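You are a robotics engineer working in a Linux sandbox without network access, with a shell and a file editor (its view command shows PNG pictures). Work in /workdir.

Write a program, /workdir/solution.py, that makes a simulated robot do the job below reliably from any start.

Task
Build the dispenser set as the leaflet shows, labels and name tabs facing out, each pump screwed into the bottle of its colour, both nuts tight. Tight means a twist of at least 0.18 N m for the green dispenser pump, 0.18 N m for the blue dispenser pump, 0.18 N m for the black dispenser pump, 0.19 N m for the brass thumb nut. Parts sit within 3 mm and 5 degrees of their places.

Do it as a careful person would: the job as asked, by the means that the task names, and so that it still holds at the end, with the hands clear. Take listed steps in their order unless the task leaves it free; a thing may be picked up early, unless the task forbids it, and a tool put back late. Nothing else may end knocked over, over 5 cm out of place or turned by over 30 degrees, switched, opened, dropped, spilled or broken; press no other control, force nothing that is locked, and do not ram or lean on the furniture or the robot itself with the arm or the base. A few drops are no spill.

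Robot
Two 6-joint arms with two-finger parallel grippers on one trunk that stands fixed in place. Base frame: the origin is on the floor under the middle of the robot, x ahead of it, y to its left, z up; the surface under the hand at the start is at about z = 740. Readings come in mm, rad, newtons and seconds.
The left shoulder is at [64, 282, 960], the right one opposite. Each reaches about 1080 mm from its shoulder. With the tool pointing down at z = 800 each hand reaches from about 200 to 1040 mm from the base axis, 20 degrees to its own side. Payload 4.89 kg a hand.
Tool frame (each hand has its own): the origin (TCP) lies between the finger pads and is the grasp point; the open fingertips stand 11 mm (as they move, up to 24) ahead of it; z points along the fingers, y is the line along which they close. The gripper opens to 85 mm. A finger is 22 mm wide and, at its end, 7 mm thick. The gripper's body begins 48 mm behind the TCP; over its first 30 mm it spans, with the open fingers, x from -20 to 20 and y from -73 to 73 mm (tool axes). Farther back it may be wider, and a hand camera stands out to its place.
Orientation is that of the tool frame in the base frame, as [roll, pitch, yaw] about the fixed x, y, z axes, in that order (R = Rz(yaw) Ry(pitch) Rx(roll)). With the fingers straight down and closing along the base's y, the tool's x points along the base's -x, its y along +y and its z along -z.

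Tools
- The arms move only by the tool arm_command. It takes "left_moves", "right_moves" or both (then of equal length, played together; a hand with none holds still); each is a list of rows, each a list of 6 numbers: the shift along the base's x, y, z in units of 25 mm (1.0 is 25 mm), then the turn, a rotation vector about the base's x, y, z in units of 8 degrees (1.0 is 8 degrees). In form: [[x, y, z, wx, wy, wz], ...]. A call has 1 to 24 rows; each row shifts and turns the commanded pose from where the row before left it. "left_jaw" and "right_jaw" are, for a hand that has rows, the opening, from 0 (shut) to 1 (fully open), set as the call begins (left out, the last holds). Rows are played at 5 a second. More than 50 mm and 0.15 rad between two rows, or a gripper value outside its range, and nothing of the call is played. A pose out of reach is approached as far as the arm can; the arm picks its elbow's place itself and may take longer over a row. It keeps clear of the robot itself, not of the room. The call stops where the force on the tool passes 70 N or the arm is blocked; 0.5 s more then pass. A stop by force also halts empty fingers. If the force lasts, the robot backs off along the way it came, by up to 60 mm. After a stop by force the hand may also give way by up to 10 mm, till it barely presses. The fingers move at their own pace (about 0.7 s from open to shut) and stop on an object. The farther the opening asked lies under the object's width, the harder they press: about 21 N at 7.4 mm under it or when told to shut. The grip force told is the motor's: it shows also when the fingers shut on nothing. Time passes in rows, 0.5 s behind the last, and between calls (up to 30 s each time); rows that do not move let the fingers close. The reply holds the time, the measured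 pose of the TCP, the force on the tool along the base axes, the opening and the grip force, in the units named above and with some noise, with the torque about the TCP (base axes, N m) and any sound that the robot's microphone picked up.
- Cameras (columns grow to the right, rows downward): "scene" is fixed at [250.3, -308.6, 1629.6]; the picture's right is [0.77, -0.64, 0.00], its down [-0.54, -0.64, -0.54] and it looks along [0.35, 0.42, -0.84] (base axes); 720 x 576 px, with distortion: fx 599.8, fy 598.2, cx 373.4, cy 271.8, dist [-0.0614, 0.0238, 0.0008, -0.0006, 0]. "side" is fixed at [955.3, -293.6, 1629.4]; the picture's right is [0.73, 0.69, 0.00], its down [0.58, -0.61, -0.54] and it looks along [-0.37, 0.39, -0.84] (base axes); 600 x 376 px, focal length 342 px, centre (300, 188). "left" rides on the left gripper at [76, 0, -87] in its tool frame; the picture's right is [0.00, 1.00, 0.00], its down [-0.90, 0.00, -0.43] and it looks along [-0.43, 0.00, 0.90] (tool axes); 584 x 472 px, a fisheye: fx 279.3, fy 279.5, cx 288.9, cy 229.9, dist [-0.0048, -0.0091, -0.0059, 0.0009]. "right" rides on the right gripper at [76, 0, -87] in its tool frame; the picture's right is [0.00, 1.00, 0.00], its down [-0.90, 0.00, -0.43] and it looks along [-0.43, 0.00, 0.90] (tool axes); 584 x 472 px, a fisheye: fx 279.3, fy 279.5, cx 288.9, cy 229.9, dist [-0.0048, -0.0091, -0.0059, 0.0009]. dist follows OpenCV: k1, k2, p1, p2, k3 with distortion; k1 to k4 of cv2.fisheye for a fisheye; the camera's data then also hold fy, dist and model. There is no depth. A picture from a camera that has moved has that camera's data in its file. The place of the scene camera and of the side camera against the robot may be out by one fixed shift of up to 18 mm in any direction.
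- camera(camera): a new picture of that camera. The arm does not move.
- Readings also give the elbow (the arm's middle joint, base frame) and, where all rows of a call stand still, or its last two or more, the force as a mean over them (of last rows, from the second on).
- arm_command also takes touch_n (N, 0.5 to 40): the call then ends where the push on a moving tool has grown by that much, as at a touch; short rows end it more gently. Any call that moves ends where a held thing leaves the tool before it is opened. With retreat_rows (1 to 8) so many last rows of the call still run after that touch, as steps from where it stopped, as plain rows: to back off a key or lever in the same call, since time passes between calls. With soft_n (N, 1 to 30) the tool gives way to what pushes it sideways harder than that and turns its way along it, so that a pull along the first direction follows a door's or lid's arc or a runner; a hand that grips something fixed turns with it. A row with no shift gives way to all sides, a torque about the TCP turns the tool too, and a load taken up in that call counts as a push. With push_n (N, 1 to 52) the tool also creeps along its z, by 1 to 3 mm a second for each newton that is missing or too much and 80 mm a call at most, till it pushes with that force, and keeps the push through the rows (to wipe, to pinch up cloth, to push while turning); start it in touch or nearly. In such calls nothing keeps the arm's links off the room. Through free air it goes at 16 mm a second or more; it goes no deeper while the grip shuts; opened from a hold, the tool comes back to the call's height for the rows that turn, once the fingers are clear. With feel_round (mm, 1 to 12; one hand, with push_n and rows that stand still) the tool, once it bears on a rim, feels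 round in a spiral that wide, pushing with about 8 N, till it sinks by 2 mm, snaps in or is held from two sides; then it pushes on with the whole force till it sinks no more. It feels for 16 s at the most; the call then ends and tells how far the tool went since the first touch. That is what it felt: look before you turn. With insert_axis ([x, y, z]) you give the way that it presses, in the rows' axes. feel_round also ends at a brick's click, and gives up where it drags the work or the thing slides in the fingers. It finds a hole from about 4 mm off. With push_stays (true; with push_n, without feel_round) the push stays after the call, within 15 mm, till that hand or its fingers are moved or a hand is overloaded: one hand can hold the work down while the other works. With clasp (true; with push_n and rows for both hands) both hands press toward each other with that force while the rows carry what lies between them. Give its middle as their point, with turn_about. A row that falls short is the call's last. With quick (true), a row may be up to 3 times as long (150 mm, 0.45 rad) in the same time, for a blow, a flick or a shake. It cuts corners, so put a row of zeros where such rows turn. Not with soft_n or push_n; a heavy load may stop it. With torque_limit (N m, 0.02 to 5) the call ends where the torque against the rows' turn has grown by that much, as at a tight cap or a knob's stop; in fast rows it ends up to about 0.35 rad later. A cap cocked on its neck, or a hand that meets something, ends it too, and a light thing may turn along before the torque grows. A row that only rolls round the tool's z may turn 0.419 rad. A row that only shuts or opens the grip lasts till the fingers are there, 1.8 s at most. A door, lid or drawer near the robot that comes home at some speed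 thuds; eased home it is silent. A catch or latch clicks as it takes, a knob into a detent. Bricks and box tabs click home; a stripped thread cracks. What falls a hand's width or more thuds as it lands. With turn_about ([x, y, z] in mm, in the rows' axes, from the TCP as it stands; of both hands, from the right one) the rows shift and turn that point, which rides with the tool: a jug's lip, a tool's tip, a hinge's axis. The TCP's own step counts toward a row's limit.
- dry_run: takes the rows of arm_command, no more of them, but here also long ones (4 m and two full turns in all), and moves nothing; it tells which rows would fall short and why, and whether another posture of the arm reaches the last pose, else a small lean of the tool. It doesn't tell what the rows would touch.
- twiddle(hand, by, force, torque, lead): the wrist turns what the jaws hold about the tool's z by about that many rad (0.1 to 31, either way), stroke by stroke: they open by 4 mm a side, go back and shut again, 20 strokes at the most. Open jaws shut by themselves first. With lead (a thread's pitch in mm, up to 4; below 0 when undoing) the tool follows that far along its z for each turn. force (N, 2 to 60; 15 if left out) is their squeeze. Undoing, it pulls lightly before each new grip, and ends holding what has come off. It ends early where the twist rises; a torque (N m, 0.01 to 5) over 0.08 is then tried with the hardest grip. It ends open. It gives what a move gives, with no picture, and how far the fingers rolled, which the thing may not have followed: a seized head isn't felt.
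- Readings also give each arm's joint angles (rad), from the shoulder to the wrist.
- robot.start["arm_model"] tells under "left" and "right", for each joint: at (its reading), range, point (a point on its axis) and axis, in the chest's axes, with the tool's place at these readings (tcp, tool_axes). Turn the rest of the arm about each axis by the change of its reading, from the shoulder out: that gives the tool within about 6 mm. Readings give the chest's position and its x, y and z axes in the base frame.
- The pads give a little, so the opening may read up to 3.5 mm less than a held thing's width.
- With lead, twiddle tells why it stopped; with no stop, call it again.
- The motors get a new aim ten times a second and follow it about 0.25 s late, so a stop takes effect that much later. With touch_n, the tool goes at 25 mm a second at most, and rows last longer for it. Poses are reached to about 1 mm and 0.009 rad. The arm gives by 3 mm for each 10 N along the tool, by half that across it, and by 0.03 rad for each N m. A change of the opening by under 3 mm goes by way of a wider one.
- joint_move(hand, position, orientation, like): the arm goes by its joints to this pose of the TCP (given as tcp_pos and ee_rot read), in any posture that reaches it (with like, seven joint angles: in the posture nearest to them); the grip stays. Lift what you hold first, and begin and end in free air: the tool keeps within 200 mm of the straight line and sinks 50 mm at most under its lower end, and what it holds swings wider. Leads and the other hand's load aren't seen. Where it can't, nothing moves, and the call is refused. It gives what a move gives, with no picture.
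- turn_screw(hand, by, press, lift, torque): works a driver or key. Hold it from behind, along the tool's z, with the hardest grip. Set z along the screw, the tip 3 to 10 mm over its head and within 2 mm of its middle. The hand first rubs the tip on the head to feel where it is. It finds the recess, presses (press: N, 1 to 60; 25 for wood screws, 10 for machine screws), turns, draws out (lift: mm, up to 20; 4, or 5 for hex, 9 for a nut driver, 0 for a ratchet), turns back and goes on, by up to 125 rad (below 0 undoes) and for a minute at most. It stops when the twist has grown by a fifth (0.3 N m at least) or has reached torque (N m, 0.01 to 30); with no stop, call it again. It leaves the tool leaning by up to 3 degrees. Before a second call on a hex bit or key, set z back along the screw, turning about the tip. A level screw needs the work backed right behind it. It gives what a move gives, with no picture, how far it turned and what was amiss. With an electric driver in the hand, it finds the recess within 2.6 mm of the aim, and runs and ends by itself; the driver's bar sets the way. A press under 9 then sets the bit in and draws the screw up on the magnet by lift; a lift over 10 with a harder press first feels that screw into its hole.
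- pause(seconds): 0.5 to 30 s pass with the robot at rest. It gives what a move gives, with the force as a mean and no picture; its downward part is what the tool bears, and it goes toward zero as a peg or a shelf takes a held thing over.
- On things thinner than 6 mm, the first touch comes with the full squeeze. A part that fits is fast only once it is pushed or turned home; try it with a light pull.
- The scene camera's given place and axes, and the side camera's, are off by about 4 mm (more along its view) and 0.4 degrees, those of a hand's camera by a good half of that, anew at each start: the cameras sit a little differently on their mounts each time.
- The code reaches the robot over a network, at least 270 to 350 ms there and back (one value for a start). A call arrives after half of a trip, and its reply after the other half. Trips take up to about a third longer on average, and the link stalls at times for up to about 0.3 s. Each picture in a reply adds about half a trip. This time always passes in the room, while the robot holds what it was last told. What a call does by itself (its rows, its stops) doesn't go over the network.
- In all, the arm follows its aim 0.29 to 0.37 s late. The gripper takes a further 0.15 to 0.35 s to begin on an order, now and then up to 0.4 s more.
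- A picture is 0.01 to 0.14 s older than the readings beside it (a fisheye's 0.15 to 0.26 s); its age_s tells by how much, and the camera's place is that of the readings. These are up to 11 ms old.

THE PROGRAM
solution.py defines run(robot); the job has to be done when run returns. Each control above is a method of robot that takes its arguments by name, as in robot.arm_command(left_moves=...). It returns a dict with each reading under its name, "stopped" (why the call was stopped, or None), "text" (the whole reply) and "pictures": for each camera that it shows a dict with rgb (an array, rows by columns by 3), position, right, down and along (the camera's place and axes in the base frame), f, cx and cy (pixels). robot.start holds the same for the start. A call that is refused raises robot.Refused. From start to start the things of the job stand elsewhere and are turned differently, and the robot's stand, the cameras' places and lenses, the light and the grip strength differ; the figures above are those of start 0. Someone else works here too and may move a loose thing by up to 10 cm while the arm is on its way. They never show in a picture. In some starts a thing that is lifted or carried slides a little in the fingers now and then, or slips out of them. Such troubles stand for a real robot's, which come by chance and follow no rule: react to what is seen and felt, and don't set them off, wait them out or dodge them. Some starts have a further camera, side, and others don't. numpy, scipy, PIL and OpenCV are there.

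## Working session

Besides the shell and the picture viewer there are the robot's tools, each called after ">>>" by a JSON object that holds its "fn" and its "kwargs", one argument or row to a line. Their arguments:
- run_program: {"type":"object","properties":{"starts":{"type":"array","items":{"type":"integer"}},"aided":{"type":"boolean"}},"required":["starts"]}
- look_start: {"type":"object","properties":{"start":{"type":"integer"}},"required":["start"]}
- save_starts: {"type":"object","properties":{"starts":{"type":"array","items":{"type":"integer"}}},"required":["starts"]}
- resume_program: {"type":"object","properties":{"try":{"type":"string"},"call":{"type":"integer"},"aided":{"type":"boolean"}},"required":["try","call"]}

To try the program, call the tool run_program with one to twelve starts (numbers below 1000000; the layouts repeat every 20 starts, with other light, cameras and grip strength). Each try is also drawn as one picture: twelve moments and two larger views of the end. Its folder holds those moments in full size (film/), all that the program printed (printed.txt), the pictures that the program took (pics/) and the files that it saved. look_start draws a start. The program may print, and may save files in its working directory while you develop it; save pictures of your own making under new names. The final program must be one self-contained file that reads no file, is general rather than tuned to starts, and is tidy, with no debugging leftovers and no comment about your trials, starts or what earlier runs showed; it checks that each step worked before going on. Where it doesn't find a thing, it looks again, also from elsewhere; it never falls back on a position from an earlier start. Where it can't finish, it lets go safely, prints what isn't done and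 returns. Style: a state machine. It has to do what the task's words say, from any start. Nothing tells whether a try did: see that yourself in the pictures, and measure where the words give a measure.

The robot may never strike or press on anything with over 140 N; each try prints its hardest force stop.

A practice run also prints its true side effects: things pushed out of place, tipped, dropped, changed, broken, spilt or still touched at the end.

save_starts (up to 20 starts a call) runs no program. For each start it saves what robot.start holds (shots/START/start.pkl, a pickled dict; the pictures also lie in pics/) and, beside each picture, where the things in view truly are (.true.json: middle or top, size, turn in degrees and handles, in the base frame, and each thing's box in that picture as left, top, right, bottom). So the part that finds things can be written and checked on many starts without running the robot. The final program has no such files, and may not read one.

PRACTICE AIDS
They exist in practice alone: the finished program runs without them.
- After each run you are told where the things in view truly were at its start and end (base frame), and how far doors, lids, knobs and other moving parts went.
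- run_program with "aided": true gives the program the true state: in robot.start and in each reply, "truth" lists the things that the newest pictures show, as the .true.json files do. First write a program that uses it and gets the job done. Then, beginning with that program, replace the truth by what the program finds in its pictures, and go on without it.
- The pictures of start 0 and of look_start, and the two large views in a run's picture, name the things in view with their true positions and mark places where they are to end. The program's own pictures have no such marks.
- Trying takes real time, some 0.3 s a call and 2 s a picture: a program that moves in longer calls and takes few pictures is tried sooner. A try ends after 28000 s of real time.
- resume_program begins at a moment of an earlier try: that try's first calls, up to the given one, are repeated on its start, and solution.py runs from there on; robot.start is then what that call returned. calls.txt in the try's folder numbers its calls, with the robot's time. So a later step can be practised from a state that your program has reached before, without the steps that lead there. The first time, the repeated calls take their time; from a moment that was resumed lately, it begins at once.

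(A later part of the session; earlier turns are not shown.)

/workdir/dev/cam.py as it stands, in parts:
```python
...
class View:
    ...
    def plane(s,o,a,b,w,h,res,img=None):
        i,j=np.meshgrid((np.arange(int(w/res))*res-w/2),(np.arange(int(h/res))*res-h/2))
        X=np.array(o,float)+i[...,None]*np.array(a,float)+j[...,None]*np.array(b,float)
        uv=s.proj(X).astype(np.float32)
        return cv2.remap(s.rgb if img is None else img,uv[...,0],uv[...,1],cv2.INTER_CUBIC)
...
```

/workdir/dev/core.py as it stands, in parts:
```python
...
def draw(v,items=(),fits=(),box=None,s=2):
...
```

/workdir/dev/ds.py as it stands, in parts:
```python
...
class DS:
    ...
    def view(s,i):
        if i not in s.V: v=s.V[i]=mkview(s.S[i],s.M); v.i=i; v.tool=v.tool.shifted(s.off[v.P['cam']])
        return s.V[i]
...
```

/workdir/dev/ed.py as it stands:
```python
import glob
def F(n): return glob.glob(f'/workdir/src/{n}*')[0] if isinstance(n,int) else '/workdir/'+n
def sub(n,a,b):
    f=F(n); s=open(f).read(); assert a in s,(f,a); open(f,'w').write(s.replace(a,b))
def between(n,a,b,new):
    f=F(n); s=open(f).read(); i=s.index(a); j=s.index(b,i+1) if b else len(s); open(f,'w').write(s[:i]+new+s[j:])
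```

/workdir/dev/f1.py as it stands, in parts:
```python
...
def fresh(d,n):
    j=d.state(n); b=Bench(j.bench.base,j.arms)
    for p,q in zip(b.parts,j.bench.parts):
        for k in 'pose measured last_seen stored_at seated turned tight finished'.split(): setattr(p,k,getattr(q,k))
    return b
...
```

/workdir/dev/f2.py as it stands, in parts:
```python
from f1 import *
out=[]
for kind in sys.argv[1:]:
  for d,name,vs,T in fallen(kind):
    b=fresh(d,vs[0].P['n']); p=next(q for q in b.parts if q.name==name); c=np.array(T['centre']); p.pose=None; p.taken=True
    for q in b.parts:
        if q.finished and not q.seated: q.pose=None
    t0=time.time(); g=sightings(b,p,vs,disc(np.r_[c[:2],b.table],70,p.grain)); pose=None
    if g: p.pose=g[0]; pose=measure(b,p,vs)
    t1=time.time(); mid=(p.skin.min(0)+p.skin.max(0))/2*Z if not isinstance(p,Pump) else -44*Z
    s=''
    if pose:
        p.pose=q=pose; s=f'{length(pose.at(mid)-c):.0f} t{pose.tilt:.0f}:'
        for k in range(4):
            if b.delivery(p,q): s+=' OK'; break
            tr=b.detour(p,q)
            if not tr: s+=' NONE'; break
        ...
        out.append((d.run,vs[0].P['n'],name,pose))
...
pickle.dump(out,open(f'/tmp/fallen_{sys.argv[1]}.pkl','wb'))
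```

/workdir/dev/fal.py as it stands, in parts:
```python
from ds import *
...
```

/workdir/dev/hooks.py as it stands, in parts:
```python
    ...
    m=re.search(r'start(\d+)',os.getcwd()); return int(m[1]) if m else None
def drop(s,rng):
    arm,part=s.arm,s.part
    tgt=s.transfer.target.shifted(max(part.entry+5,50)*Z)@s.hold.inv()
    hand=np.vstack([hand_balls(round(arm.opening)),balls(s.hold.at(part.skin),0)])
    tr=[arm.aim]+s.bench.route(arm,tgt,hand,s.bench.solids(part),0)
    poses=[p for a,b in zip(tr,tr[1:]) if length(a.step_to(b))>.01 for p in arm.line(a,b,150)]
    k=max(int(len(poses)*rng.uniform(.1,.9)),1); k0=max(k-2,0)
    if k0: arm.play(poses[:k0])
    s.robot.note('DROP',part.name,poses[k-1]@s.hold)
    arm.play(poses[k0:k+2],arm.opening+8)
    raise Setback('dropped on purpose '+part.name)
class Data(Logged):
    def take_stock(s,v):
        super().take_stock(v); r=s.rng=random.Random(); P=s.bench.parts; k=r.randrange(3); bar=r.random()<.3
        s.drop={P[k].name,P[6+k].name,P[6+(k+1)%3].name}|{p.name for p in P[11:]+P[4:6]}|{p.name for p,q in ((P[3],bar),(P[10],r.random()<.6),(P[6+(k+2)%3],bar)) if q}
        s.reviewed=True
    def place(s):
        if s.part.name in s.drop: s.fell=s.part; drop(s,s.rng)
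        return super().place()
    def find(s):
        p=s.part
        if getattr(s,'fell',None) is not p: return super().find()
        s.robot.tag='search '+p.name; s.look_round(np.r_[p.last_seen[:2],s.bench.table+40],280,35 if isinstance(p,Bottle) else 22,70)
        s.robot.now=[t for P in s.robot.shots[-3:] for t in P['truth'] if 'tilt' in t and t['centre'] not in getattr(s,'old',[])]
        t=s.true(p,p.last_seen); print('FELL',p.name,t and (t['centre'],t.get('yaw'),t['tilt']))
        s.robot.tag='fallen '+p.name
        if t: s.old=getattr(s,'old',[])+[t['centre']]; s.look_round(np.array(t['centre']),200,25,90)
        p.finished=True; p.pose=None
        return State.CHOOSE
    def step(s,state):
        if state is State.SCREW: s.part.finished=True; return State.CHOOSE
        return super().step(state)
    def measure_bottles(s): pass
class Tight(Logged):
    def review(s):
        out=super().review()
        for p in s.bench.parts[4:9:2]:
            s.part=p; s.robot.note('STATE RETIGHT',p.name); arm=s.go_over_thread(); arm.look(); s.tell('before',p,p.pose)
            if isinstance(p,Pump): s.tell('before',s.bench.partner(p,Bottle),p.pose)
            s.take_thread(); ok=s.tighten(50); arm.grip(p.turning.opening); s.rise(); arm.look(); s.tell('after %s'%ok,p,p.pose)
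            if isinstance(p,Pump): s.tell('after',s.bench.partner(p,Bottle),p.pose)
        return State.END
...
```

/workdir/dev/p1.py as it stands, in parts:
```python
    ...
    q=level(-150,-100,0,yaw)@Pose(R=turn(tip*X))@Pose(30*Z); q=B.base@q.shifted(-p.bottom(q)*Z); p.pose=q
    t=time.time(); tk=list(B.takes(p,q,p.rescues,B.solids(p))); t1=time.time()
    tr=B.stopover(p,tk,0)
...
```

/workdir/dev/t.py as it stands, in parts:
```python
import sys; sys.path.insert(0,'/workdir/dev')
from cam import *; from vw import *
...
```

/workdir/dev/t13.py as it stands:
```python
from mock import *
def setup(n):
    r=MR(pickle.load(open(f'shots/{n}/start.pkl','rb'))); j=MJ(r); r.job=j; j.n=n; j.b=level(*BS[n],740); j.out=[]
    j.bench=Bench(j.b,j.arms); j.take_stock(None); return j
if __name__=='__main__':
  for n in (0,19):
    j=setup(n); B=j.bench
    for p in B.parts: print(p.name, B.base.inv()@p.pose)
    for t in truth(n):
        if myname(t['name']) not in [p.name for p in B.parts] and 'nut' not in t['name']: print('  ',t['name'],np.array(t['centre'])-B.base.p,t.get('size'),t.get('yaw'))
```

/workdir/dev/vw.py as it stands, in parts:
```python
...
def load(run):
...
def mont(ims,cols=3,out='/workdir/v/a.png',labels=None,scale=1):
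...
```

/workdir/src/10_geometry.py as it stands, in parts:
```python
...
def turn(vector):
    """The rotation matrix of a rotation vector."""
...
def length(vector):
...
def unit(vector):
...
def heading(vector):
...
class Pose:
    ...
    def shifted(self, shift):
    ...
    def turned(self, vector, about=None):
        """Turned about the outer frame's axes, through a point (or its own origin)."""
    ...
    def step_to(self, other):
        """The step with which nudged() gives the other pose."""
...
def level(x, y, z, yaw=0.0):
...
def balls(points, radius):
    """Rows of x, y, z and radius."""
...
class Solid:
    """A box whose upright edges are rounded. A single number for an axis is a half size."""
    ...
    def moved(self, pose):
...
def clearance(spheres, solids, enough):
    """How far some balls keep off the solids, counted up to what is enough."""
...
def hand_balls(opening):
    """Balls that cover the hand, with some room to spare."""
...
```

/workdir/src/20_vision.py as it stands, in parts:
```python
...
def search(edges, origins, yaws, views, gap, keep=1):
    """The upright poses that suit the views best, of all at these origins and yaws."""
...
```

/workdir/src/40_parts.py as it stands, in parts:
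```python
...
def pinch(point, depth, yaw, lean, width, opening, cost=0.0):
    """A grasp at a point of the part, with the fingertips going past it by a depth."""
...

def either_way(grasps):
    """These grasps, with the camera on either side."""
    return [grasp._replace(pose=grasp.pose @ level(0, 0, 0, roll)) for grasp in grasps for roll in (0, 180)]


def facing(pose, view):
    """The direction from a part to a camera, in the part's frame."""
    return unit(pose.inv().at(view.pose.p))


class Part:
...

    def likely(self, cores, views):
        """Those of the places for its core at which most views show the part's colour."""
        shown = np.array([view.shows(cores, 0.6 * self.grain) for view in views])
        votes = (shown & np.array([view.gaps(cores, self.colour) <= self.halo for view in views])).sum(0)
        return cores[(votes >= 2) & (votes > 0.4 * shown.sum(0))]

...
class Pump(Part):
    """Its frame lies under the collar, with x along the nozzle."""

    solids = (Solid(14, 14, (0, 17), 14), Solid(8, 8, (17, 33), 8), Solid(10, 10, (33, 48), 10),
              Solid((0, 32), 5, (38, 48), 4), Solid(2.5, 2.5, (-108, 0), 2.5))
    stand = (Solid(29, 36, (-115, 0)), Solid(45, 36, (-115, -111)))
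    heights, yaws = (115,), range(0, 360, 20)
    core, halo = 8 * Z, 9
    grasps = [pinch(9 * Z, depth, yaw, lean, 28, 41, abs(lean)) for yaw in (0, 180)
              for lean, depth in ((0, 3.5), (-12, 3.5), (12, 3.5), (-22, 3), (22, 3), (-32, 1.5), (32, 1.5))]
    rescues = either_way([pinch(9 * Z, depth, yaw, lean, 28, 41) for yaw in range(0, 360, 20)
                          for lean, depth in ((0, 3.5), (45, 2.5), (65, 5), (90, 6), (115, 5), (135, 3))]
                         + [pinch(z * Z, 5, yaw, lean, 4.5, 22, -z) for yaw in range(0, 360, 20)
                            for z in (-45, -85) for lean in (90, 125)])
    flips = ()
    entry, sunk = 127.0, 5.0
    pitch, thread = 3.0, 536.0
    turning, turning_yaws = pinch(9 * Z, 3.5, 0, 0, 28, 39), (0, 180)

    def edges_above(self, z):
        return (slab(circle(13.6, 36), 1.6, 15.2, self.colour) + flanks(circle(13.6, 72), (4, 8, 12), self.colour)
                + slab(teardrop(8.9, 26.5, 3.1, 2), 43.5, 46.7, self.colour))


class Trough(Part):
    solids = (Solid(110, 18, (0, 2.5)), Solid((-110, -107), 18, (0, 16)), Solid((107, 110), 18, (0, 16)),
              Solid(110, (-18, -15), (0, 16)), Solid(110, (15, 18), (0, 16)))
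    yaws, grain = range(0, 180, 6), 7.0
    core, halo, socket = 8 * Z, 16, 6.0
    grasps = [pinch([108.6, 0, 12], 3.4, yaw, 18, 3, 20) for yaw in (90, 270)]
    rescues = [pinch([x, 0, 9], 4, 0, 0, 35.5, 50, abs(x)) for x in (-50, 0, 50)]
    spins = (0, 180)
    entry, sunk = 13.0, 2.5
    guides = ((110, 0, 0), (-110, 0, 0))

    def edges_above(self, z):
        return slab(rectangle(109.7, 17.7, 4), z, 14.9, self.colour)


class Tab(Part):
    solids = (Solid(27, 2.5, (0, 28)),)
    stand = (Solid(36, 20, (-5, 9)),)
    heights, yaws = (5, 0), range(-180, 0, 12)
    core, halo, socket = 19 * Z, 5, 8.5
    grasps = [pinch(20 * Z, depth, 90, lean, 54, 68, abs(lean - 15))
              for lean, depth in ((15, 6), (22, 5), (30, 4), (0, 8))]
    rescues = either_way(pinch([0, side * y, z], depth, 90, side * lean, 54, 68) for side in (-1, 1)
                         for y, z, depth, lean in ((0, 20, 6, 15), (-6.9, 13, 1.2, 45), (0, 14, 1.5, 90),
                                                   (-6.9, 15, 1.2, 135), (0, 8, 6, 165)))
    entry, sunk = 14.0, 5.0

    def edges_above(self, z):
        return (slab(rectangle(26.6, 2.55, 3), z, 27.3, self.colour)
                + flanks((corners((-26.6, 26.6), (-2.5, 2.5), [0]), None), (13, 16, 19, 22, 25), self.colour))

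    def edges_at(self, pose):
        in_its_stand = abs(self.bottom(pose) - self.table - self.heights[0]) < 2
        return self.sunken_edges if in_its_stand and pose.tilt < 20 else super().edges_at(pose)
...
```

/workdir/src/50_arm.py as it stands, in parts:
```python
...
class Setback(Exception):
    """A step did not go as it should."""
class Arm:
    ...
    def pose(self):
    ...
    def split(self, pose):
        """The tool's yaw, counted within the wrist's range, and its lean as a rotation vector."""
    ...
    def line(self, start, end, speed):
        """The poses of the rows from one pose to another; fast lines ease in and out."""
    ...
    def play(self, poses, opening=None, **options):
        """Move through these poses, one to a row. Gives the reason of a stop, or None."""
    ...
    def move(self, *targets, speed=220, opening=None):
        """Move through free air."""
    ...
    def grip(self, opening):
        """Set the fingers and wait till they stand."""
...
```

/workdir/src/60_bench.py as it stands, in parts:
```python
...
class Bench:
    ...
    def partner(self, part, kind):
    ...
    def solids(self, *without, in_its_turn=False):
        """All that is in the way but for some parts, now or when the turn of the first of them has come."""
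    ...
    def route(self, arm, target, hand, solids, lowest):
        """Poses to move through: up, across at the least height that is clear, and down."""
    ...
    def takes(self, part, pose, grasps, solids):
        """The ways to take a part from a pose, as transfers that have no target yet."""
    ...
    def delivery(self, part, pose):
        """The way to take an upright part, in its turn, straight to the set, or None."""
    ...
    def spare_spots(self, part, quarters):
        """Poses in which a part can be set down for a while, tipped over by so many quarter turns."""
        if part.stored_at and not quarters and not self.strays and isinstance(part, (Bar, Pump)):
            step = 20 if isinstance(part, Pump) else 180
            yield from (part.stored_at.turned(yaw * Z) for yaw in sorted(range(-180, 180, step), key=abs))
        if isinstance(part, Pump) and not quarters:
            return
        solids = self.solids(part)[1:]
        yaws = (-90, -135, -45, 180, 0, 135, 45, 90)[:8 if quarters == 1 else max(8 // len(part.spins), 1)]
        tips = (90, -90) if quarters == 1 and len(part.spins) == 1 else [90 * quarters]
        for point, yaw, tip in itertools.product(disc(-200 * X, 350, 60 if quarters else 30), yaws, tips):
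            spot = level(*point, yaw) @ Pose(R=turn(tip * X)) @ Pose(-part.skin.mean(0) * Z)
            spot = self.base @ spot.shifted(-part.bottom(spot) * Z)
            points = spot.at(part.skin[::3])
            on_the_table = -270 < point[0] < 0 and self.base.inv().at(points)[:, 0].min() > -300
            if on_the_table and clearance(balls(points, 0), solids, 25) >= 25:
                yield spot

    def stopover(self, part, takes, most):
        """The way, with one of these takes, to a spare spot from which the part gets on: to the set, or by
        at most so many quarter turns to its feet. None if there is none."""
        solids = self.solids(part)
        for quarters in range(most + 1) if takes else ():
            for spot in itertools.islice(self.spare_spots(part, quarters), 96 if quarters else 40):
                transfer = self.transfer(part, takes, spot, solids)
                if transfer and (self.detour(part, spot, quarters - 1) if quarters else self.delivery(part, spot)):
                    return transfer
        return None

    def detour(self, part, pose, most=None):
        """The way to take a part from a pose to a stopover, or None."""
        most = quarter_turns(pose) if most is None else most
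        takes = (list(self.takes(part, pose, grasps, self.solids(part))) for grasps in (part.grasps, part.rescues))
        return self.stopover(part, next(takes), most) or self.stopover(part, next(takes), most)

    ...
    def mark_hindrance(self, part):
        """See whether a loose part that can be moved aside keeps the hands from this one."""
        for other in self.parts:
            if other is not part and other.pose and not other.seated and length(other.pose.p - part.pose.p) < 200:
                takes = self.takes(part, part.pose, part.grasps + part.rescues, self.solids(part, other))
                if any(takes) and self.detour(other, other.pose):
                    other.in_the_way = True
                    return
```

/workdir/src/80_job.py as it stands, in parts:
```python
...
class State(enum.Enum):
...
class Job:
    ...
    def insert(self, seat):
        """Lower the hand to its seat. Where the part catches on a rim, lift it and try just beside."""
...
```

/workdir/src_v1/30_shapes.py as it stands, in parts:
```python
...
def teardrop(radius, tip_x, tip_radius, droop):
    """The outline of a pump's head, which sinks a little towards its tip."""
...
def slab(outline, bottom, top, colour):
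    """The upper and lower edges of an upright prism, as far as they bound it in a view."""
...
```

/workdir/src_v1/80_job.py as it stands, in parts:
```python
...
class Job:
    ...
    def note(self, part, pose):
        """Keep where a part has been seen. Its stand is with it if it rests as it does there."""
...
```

```bash
cd /workdir && cat > dev/slips.py <<'EOF'
import re,glob,sys,numpy as np
for f in sorted(sum((glob.glob(f'/workdir/runs/{r}_*/log.txt') for r in sys.argv[1:]),[])):
    L=open(f).read().split('\n'); st=''; p0=None; rows=0
    for i,l in enumerate(L):
        if ' STATE ' in l: st=' '.join(l.split()[2:-3])
        m=re.search(r"arm \w (\d+) (\{.*?\})? ?\[(.*?)\]",l)
        if not m: continue
        p=np.array(m[3].split(','),float)
        if st.startswith('PICK') and m[2] and "jaw': 0.0" in m[2]: p0=p; rows=0; calls=0; continue
        k=re.search(r'stopped in row (\d+)',l); rows+=int(k[1]) if k else int(m[1])
        if p0 is not None: calls+=1
        if re.search('held|left the|leaves',l) and 'DROP' not in L[i-1]: print(f.split('/')[3],l.split()[0],st,(p-p0).round(),'rows',rows,'calls',calls)
EOF
python3 dev/slips.py 011 012 013 014 015 | dev/cl
```

```text
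011_start102 #185 PUT_IN locking [158. 2. 100.] rows 45 calls 10
011_start104 #92 PUT_IN black [ 265. -420. 6.] rows 40 calls 7
011_start104 #311 PUT_IN green [ 34. 327. 11.] rows 97 calls 12
011_start104 #355 PUT_IN black name [ 99. -313. 17.] rows 43 calls 8
011_start110 #367 PUT_IN drip [211. 51. 26.] rows 27 calls 6
011_start110 #397 PUT_IN black name [ 175. -316. 18.] rows 53 calls 12
011_start110 #448 PUT_IN green name [ 133. -175. 17.] rows 30 calls 8
011_start114 #177 PUT_IN locking [ 1. -1. 128.] rows 10 calls 2
011_start117 #189 PUT_IN locking [159. -16. 100.] rows 33 calls 6
011_start117 #338 PUT_IN drip [189. -10. 27.] rows 33 calls 8
011_start118 #313 PUT_IN drip [230. 3. 27.] rows 28 calls 6
012_start201 #1192 PLACE drip trough [203. -3. 26.] rows 45 calls 11
012_start201 #1211 PLACE black name tab [ 143. -300. 17.] rows 34 calls 6
012_start201 #1232 PLACE blue name tab [ 67. -209. 17.] rows 33 calls 7
012_start207 #81 PLACE black bottle [-191. -209. 48.] rows 19 calls 2
012_start207 #173 PLACE blue bottle [ 31. -70. 55.] rows 12 calls 2
012_start209 #232 PLACE left nut [ 68. 310. 122.] rows 39 calls 6
012_start209 #1310 PLACE left nut [-0. 1. 32.] rows 5 calls 2
012_start212 #130 PLACE blue bottle [ 6. -312. 6.] rows 66 calls 12
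012_start212 #1516 PLACE black name tab [ 140. -289. 16.] rows 43 calls 9
012_start219 #96 PLACE black bottle [ -81. -429. -21.] rows 76 calls 15
013_start222 #188 PLACE locking bar [157. 0. 100.] rows 37 calls 6
013_start222 #227 PLACE left nut [168. 362. 124.] rows 49 calls 8
013_start222 #366 PLACE black name tab [ 203. -288. 17.] rows 36 calls 7
013_start222 #419 PLACE green name tab [ 165. -145. 17.] rows 26 calls 5
013_start224 #127 PLACE blue bottle [ -69. -324. 6.] rows 43 calls 7
013_start224 #286 PICK black pump [ 1. -1. 126.] rows 13 calls 1
013_start225 #435 PLACE green name tab [ 122. -143. 17.] rows 34 calls 8
013_start226 #399 PLACE black name tab [ 39. -285. 17.] rows 29 calls 5
013_start228 #168 PLACE green bottle [ -25. -140. 2.] rows 37 calls 6
013_start228 #454 PLACE blue name tab [ -30. -289. 17.] rows 35 calls 7
013_start228 #484 PLACE green name tab [ 8. -221. 17.] rows 34 calls 7
013_start230 #89 PLACE black bottle [ 17. -265. 6.] rows 56 calls 8
013_start230 #227 PLACE left nut [286. 411. 123.] rows 48 calls 8
013_start230 #240 PLACE right nut [140. 117. 174.] rows 20 calls 2
013_start230 #541 PLACE drip trough [68. 16. 76.] rows 10 calls 2
013_start230 #876 PLACE green name tab [ 133. -173. 17.] rows 33 calls 7
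013_start231 #478 PLACE black name tab [ 203. -250. 17.] rows 39 calls 8
013_start231 #510 PLACE blue name tab [ 124. -192. 20.] rows 36 calls 8
013_start233 #247 PLACE right nut [246. 120. 124.] rows 42 calls 7
013_start234 #230 PLACE left nut [ 1. 0. 149.] rows 10 calls 2
013_start234 #452 PLACE blue name tab [ 53. -177. 17.] rows 38 calls 9
013_start236 #364 PLACE black name tab [ 148. -316. 17.] rows 33 calls 6
013_start236 #419 PLACE green name tab [ 109. -168. 17.] rows 35 calls 8
013_start239 #250 PLACE right nut [ 45. 28. 174.] rows 15 calls 2
014_start212 #205 PLACE locking bar [177. 68. 100.] rows 49 calls 11
014_start300 #696 PLACE black name tab [ 66. -346. 17.] rows 41 calls 8
014_start300 #725 PLACE blue name tab [ -8. -243. 17.] rows 31 calls 6
014_start300 #752 PLACE green name tab [ 29. -187. 17.] rows 28 calls 6
014_start301 #91 PLACE black bottle [ 170. -386. 6.] rows 43 calls 9
014_start302 #122 PLACE blue bottle [ 41. -344. 6.] rows 40 calls 6
014_start302 #221 PLACE left nut [170. 362. 124.] rows 45 calls 7
014_start302 #671 PLACE black name tab [ 203. -289. 17.] rows 34 calls 6
014_start302 #728 PLACE green name tab [ 163. -144. 17.] rows 36 calls 8
014_start304 #87 PLACE black bottle [ 265. -420. 6.] rows 37 calls 6
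014_start304 #312 PLACE right nut [290. 84. 124.] rows 39 calls 6
014_start305 #400 PLACE green pump [ 44. 231. 141.] rows 31 calls 2
014_start313 #311 PICK blue pump [ -1. 0. 122.] rows 13 calls 1
015_start103 #90 PLACE black bottle [ 48. -418. 6.] rows 54 calls 7
015_start110 #248 PLACE left nut [285. 410. 123.] rows 57 calls 11
015_start209 #89 PLACE black bottle [ 15. -297. 6.] rows 54 calls 6
015_start209 #132 PLACE blue bottle [ 100. -310. 6.] rows 56 calls 12
015_start209 #164 PLACE green bottle [-71. -4. 55.] rows 12 calls 2
015_start209 #195 PLACE green bottle [-73. -95. 55.] rows 17 calls 2
015_start209 #231 PLACE locking bar [ 26. 0. 152.] rows 13 calls 2
015_start300 #290 PLACE right nut [264. 10. 124.] rows 34 calls 5
015_start311 #203 PLACE locking bar [148. 43. 99.] rows 47 calls 11
```

```bash
cd /workdir && export OMP_NUM_THREADS=1 OPENBLAS_NUM_THREADS=1 && sed -i "s/'held|left the|leaves'/'left the|leaves'/" dev/slips.py && cat > /tmp/e.py <<'EOF'
import sys; sys.path.insert(0,'/workdir/dev')
from ed import *
between(40,'''    rescues = either_way([pinch(9 * Z''','''    flips = ()''','')
sub(40,'''                + slab(teardrop(8.9, 26.5, 3.1, 2), 43.5, 46.7, self.colour))
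''','''                + slab(teardrop(8.9, 26.5, 3.1, 2), 43.5, 46.7, self.colour))

    def rescues_at(self, pose):
        """It may lie on any side, and is taken from the upper one by its collar or else by its tube."""
        yaws = heading(-pose.R[2]) + np.array([0, -15, 15, -35, 35])
        return either_way([pinch(9 * Z, depth, yaw, lean, 28, 41) for yaw in yaws
                           for lean, depth in ((0, 3.5), (45, 2.5), (65, 5), (90, 6), (115, 5), (135, 3))]
                          + [pinch(z * Z, 5, yaw, lean, 4.5, 22, -z) for yaw in yaws
                             for z in (-45, -85) for lean in (90, 125)])
''')
sub(40,'''    def likely(self, cores, views):
        """Those of the places''','''    def rescues_at(self, pose):
        return self.rescues

    def likely(self, cores, views):
        """Those of the places''')
between(40,'''    rescues = either_way(pinch([0, side * y, z]''','''    entry, sunk = 14.0''','''    rescues = either_way([pinch([0, side * y, z], depth, 90, side * lean, 54, opening, 68 - opening)
                          for side in (-1, 1) for opening in (68, 60)
                          for y, z, depth, lean in ((0, 20, 6, 15), (-6.9, 13, 1.2, 45), (0, 14, 1.5, 90),
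                                                    (-6.9, 15, 1.2, 135), (0, 8, 6, 165))]
                         + rolled([pinch(14 * Z, 1.5, 90, lean, 28, 36, 20) for lean in (-90, 90)], [90]))
''')
between(40,'def either_way','def facing','''def rolled(grasps, rolls):
    return [grasp._replace(pose=grasp.pose @ level(0, 0, 0, roll)) for grasp in grasps for roll in rolls]


def either_way(grasps):
    """These grasps, with the camera on either side."""
    return rolled(grasps, (0, 180))


''')
sub(60,'(part.grasps, part.rescues))','(part.grasps, part.rescues_at(pose)))')
sub(60,'part.grasps + part.rescues,','part.grasps + part.rescues_at(part.pose),')
sub(60,'''            for spot in itertools.islice(self.spare_spots(part, quarters), 96 if quarters else 40):
                transfer = self.transfer(part, takes, spot, solids)
                if transfer and (self.detour(part, spot, quarters - 1) if quarters else self.delivery(part, spot)):
                    return transfer
''','''            spots = itertools.islice(self.spare_spots(part, quarters), 96)
            ways = filter(None, (self.transfer(part, takes, spot, solids) for spot in spots))
            for way in itertools.islice(ways, 10 if quarters else 40):
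                if self.detour(part, way.target, quarters - 1) if quarters else self.delivery(part, way.target):
                    return way
''')
sub(60,'''        takes = (list(self.takes(part, pose, grasps, self.solids(part))) for grasps in (part.grasps, part.rescues_at(pose)))
        return self.stopover(part, next(takes), most) or self.stopover(part, next(takes), most)
''','''        solids = self.solids(part)
        return (self.stopover(part, list(self.takes(part, pose, part.grasps, solids)), most)
                or self.stopover(part, list(self.takes(part, pose, part.rescues_at(pose), solids)), most))
''')
sub('dev/p1.py','p.rescues','p.rescues_at(q)')
EOF
python3 /tmp/e.py; timeout 300 python3 dev/p1.py 1 | dev/cl | tail -17 | head -16
```

```text
0 90 32 None 1.2 0
0 -90 40 'right',28,[535,-46.2,768.8] yaw -90 tilt 135,-169 1.2 0.4
45 90 13 None 0.7 0
45 -90 12 None 0.4 0
90 90 27 None 0.6 0
90 -90 30 'right',28,[481.2,-100,768.8] yaw -180 tilt 135,-169 0.7 0.2
135 90 18 None 0.6 0
135 -90 20 'left',28,[496.9,-138.1,768.8] yaw 45 tilt 135,-169 0.6 0.2
180 90 40 'right',28,[535,-46.2,768.8] yaw -90 tilt 135,-169 0.8 0.2
180 -90 32 None 0.7 0
225 90 12 None 0.5 0
225 -90 13 None 0.5 0
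270 90 30 'right',28,[481.2,-100,768.8] yaw -180 tilt 135,-169 0.7 0.3
270 -90 27 None 0.6 0
315 90 20 'right',28,[496.9,-138.1,768.8] yaw -135 tilt 135,-169 0.6 0.2
315 -90 18 None 0.6 0
```

```bash
cd /workdir && export OMP_NUM_THREADS=1 OPENBLAS_NUM_THREADS=1 && (timeout 570 python3 dev/f2.py pump bar trough > /tmp/m1.txt 2>&1 & timeout 570 python3 dev/f2.py tab > /tmp/m2.txt 2>&1; wait; cat /tmp/m1.txt; grep -E "31[13]" /tmp/m2.txt) | dev/cl
```

```text
301 black pump [43,-237,14] 90 | 2 t90: rw4l15>t90l38 rw28l45>t0l45 OK 6+4s
301 blue pump [-71,-154,18] 93 | 2 t94: lw4l4>t90l12 rw28l45>t0l45 OK 3+3s
301 green pump [36,-256,14] 90 | 3 t90: rw4l15>t90l8 rw28l45>t0l45 OK 3+3s
303 black pump [-40,-261,15] 90 | 2 t90: NONE 4+0s
303 blue pump [-133,-265,72] 0 | 1 t0: OK 4+0s
303 green pump [-38,-187,89] 122 | 1 t123: lw28l58>t90l25 rw28l45>t0l45 OK 4+3s
305 black pump [-139,-321,132] 54 | 1 t54: rw28l54>t0l0 OK 6+2s
305 blue pump [-57,-41,41] 90 | 1 t90: NONE 7+1s
305 green pump [15,-172,12] 86 | 2 t87: NONE 5+1s
307 black pump [79,49,14] 90 | 2 t90: NONE 8+1s
307 green pump [8,-216,14] 90 | 1 t90: NONE 5+0s
309 black pump [143,-276,15] 90 | 3+0s
309 blue pump [-43,-62,86] 27 | 2 t27: lw28l27>t0l0 OK 7+2s
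311 black pump [-15,-179,15] 90 | 2 t90: NONE 7+1s
311 green pump [-12,-214,15] 90 | 1 t90: rw4l35>t90l40 rw28l45>t0l45 OK 5+5s
313 blue pump [-33,-19,40] 90 | 1 t90: NONE 7+1s
313 green pump [-50,-166,16] 92 | 3 t90: NONE 5+0s
301 locking bar [-147,-2,16] 0 | 0 t0: OK 9+0s
303 locking bar [-141,-12,17] 0 | 1 t0: OK 11+0s
301 drip trough [-38,27,64] 13 | 3 t25: rw3l41>t0l18 OK 8+0s
305 drip trough [-54,2,61] 13 | 1 t13: lw3l22>t0l18 OK 10+0s
313 drip trough [-74,14,50] 90 | 1 t90: NONE 7+0s
311 black tab [-231,129,12] 93 | 1 t90: rw28l17>t90l0 rw54l45>t0l45 OK 4+1s
311 blue tab [-197,184,29] 0 | 1 t0: OK 5+0s
311 green tab [-124,106,15] 0 | 1 t0: lw54l15>t0l15 OK 5+0s
313 black tab [-194,206,28] 0 | 2 t0: OK 7+0s
313 blue tab [-98,115,14] 0 | 0 t0: lw54l45>t0l45 OK 6+1s
313 green tab [-129,141,2] 90 | 1 t90: rw28l0>t90l0 rw54l45>t0l45 OK 6+1s
```

```bash
cd /workdir && export OMP_NUM_THREADS=1 OPENBLAS_NUM_THREADS=1 && cat > dev/f3.py <<'EOF'
from f1 import *
def cases(k):
  for run,n,name,pose in pickle.load(open(f'/tmp/fallen_{k}.pkl','rb')):
    d=DS(run); b=fresh(d,n); p=next(q for q in b.parts if q.name==name); p.taken=True
    for q in b.parts:
        if q.finished and not q.seated: q.pose=None
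    p.pose=pose; yield d,n,b,p
if __name__=='__main__':
  ims=[];L=[]
  for d,n,b,p in cases(sys.argv[1]):
    pose=p.pose; so=b.solids(p)
    if pose.tilt<3 or any(b.takes(p,pose,p.rescues_at(pose),so)): continue
    best=[]; al=so+[s.moved(pose) for s in p.solids]
    for g in p.rescues_at(pose):
        t=pose@g.pose
        if 180-t.tilt<63:
            h=hand_balls(g.opening); h=np.c_[t.at(h[:,:3]),h[:,3]]; c=[clearance(h,[s],5) for s in al]; i=np.argmin(c)
            best.append((round(c[i],1),g.width,round(180-t.tilt),(al[i].middle-b.base.p).round().tolist(),al[i].half.tolist()))
    print(d.run[9:],p.name,b.base.inv()@pose,sorted(best)[-1:])
    v=[d.view(i) for i,P in enumerate(d.S) if P['n']>=n][:2][1] if 0 else d.view([i for i,P in enumerate(d.S) if P['n']>=n][1])
    ims.append(draw(v,[(p.edges,pose)],box=(pose.at(-30*Z),170),s=1)); L.append(d.run[9:]+p.name)
  mont(ims,4,labels=L)
EOF
python3 dev/f3.py pump | dev/cl
```

```text
303 black pump [-29.8,-217.2,13.6] yaw -12.5 tilt 90 [-2.8,28,29,[0,0,-50],[2000,2000,50]]
305 blue pump [-53.8,2.7,39.9] yaw 176.9 tilt 90 [-3.3,4.5,15,[-78,0,16],[13.5,146,16]]
307 black pump [71.2,6.3,15.7] yaw 170.6 tilt 90 [-12.6,4.5,15,[225,-0,102],[77,900,160]]
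307 green pump [51.4,-217.4,14.4] yaw -92.3 tilt 90 [-6.9,4.5,35,[-0,-128,57],[6,6,57]]
311 black pump [22.7,-196,15.6] yaw 65.8 tilt 90 [-0.8,4.5,38,[0,0,-50],[2000,2000,50]]
313 blue pump [-39.6,23.7,40.9] yaw 8.8 tilt 90 [-5.5,4.5,35,[0,0,116],[143,24,2]]
313 green pump [-6.6,-162.8,14] yaw 95.9 tilt 90 [-0.6,4.5,35,[-78,-0,16],[13.5,146,16]]
305 drip trough [-54,3.1,53] yaw -86 tilt 13.1 [-5.8,35.5,13,[0,0,116],[143,24,2]]
313 drip trough [-82.8,16.2,51.1] yaw 83.1 tilt 90 []
```

View /workdir/v/a.png

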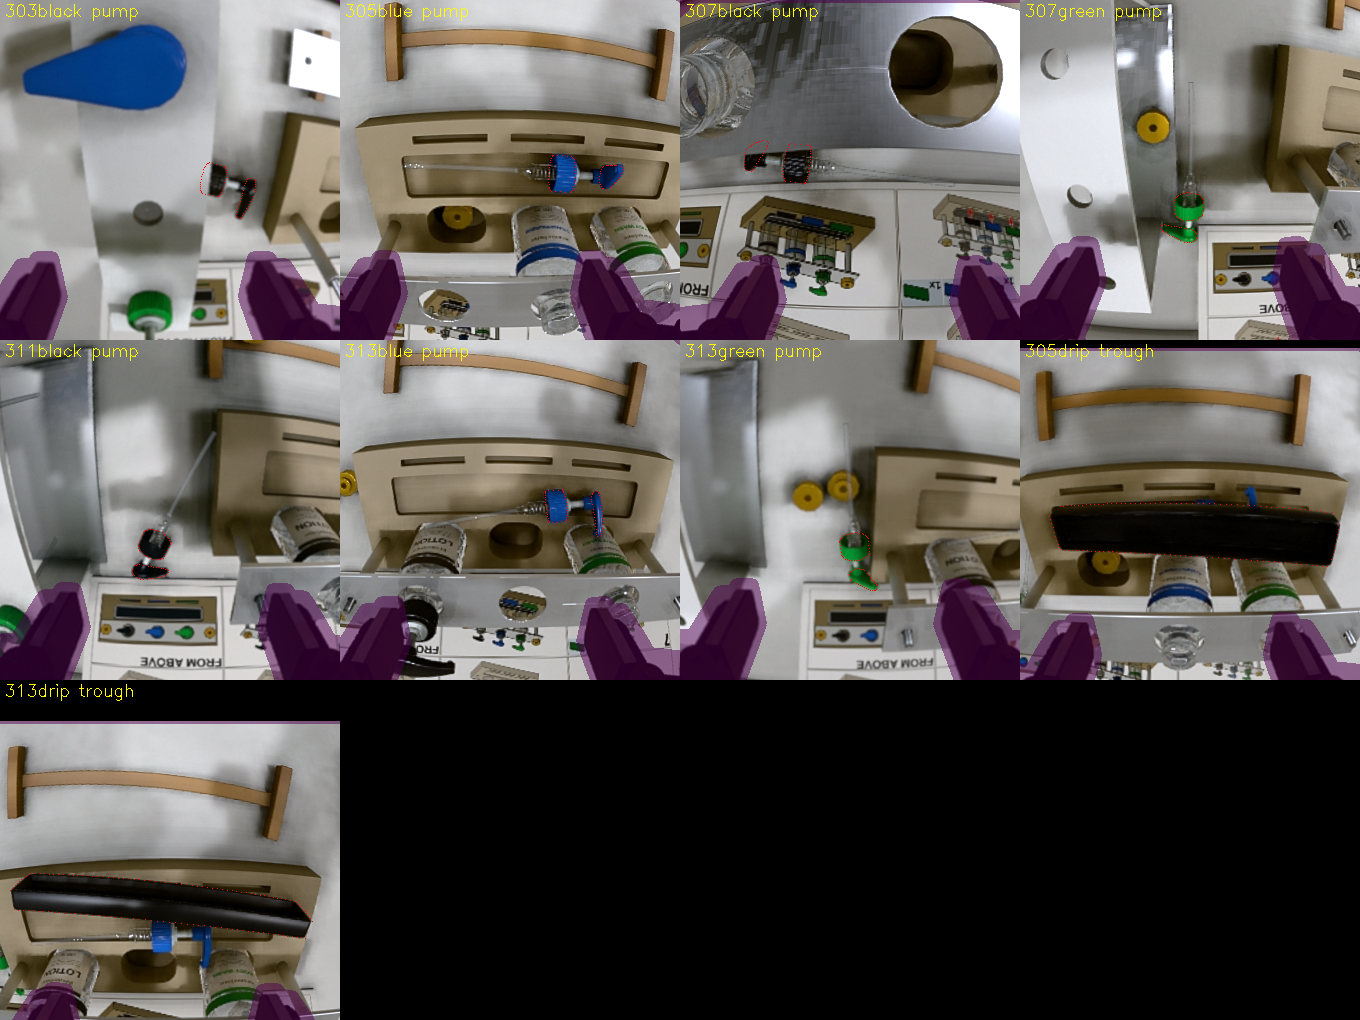

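```bash
cd /workdir && export OMP_NUM_THREADS=1 OPENBLAS_NUM_THREADS=1 && cat > /tmp/e.py <<'EOF'
import sys; sys.path.insert(0,'/workdir/dev')
from ed import *
between(40,'''    def rescues_at(self, pose):
        """It may lie''','class Trough','''    def rescues_at(self, pose):
        """It may lie on any side, and is taken from the upper one: round its collar, across it, or by its tube."""
        grasps = []
        for yaw in heading(-pose.R[2]) + np.arange(-48, 49, 12):
            grasps += [pinch(9 * Z, depth, yaw, lean, 28, opening, 41 - opening) for opening in (41, 35)
                       for lean, depth in ((0, 3.5), (45, 2.5), (65, 4), (90, 5), (115, 4), (135, 2.5))]
            grasps += rolled([pinch(8.5 * Z, -8, yaw, 90, 16.5, 24, 60)], [90])
            grasps += [pinch(z * Z, 3 - abs(lean - 90) / 15, yaw, lean, 4.5, 9 - z // 8, -z)
                       for z in (-45, -70, -95) for lean in (55, 75, 90, 105, 120, 140)]
        return either_way(grasps)


''')
EOF
python3 /tmp/e.py; python3 dev/f3.py pump | dev/cl; cat > /tmp/v.py <<'EOF'
import sys; sys.path.insert(0,'/workdir/dev')
from f3 import *
ims=[]
for d,n,b,p in cases('pump'):
    if (d.run[9:],p.colour) in (('313','green'),('305','blue'),('301','blue')):
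        for k in (0,1,2):
          v=d.view([i for i,P in enumerate(d.S) if P['n']>=n][k]); a=p.pose.R[:,2]; e=unit(v.pose.p-p.pose.p)
          if abs(e@a)<.25: ims.append(plane(v,p.pose.at(-30*Z),a,unit(np.cross(e,a)),170,50,.15,oo=(-30,0))); break
cv2.imwrite('/workdir/v/a.png',np.vstack(ims)[...,::-1])
EOF
python3 /tmp/v.py
```

```text
305 blue pump [-53.8,2.7,39.9] yaw 176.9 tilt 90 [-1,16.5,48,[-53,28,40],[8,8,8]]
307 black pump [71.2,6.3,15.7] yaw 170.6 tilt 90 [-5.7,16.5,12,[0,0,116],[143,24,2]]
305 drip trough [-54,3.1,53] yaw -86 tilt 13.1 [-5.8,35.5,13,[0,0,116],[143,24,2]]
313 drip trough [-82.8,16.2,51.1] yaw 83.1 tilt 90 []
```

View /workdir/v/a.png

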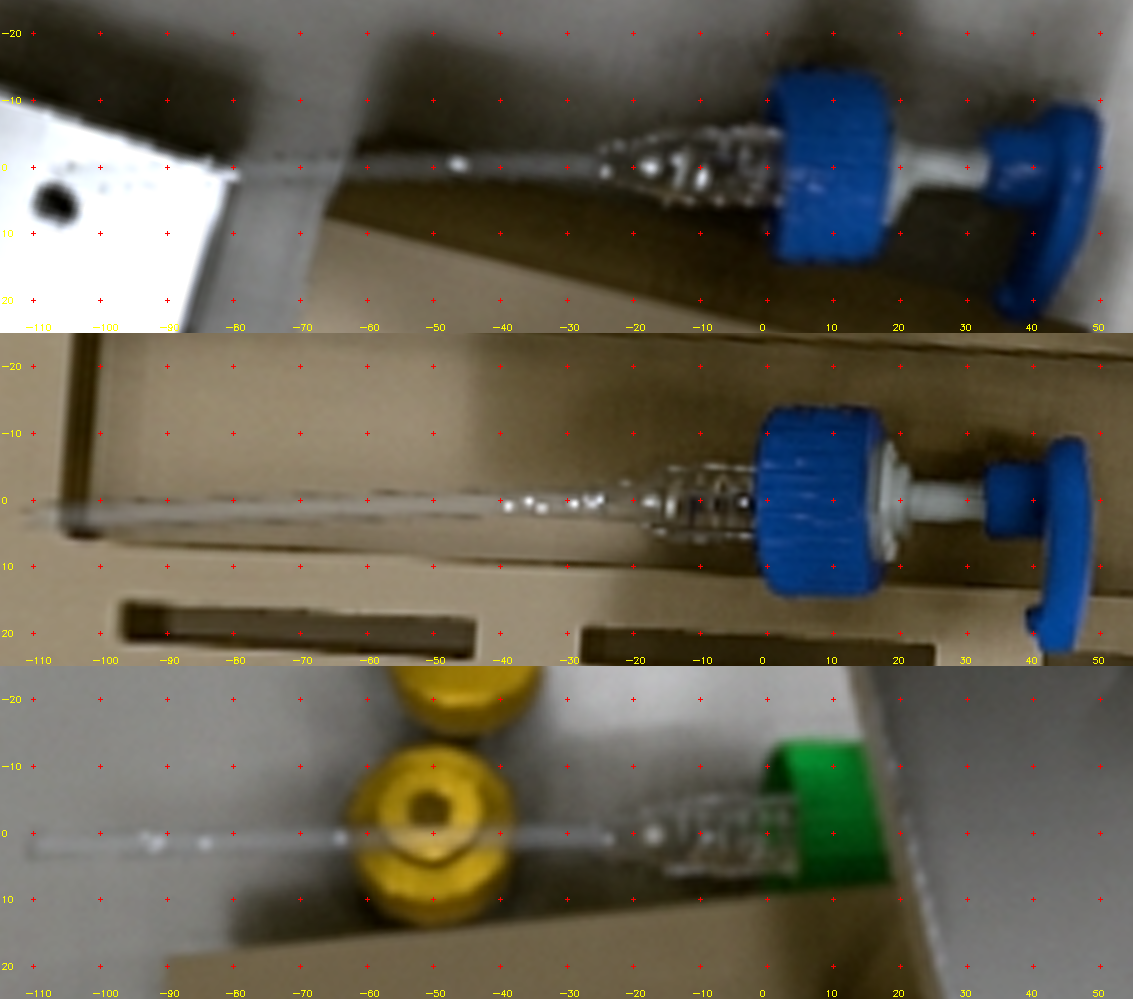

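```bash
cd /workdir && export OMP_NUM_THREADS=1 OPENBLAS_NUM_THREADS=1 && cat > /tmp/e.py <<'EOF'
import sys; sys.path.insert(0,'/workdir/dev')
from ed import *
sub(40,'Solid(8, 8, (17, 33), 8)','Solid(6, 6, (-22, 33), 6)')
sub(40,'''    rescues = [pinch([x, 0, 9], 4, 0, 0, 35.5, 50, abs(x)) for x in (-50, 0, 50)]
''','''    rescues = ([pinch([x, 0, 9], 4, 0, 0, 35.5, 50, abs(x)) for x in (-50, 0, 50)]
               + either_way(pinch([108.6, 6 * side, 13], 0, 90 * side, 45, 3, 20) for side in (-1, 1)))
''')
between('dev/hooks.py','def drop(s,rng):','class Tight','''def drop(s,rng):
    arm,part=s.arm,s.part
    tgt=s.transfer.target.shifted(max(part.lift,50)*Z)@s.hold.inv()
    hand=np.vstack([hand_balls(round(arm.opening)),balls(s.hold.at(part.skin),0)])
    tr=[arm.aim]+s.bench.route(arm,tgt,hand,s.bench.solids(part),0)
    poses=[p for a,b in zip(tr,tr[1:]) if length(a.step_to(b))>.01 for p in arm.line(a,b,150)]
    k=min(rng.randint(1,14),len(poses)-2); k0=max(k-2,0)
    if k0: arm.play(poses[:k0])
    s.robot.note('DROP',part.name,poses[k-1]@s.hold)
    if isinstance(part,Bottle): arm.move(arm.aim.shifted(10*Z).turned(28*turn(rng.uniform(0,360)*Z)@X)); arm.grip(70)
    else: arm.play(poses[k0:k+2],arm.opening+8)
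    arm.move(arm.aim.shifted(40*Z))
    raise Setback('DROP '+part.name)
class Drops(Logged):
    P=(.3,.3,.3,.3,.6,.6,.5,.5,.5,.5,.5,.5,.5); MOST=6
    def take_stock(s,v):
        super().take_stock(v); r=s.rng=random.Random()
        s.drop={p.name for p,q in zip(s.bench.parts,s.P) if r.random()<q}; s.reviewed=True
    def place(s):
        if s.part.name in s.drop: s.drop.remove(s.part.name); drop(s,s.rng)
        return super().place()
    def step(s,state):
        if state is State.SCREW: s.part.finished=True; return State.CHOOSE
        if state is State.CHOOSE and s.part and not s.part.finished and s.setbacks[s.part]>=s.MOST:
            p=s.part; print('SKIP',p.name); p.finished=True
            if isinstance(p,Bottle): s.bench.partner(p,Pump).finished=True
            if isinstance(p,Bar): s.bench.parts[4].finished=s.bench.parts[5].finished=True
        try: return super().step(state)
        except Setback as e:
            if 'no hand' in str(e) or 'nowhere' in str(e): s.setbacks[s.part]+=1
            raise
''')
EOF
python3 /tmp/e.py; python3 dev/f3.py pump | dev/cl; dev/build dev "import hooks; logged.HOOK=hooks.Drops; logged.LIMIT=3000"
```

```text
307 black pump [71.2,6.3,15.7] yaw 170.6 tilt 90 [-5.7,16.5,12,[0,0,116],[143,24,2]]
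313 drip trough [-82.8,16.2,51.1] yaw 83.1 tilt 90 [-21.7,3,45,[-0,72,59],[24.5,19,53]]
```

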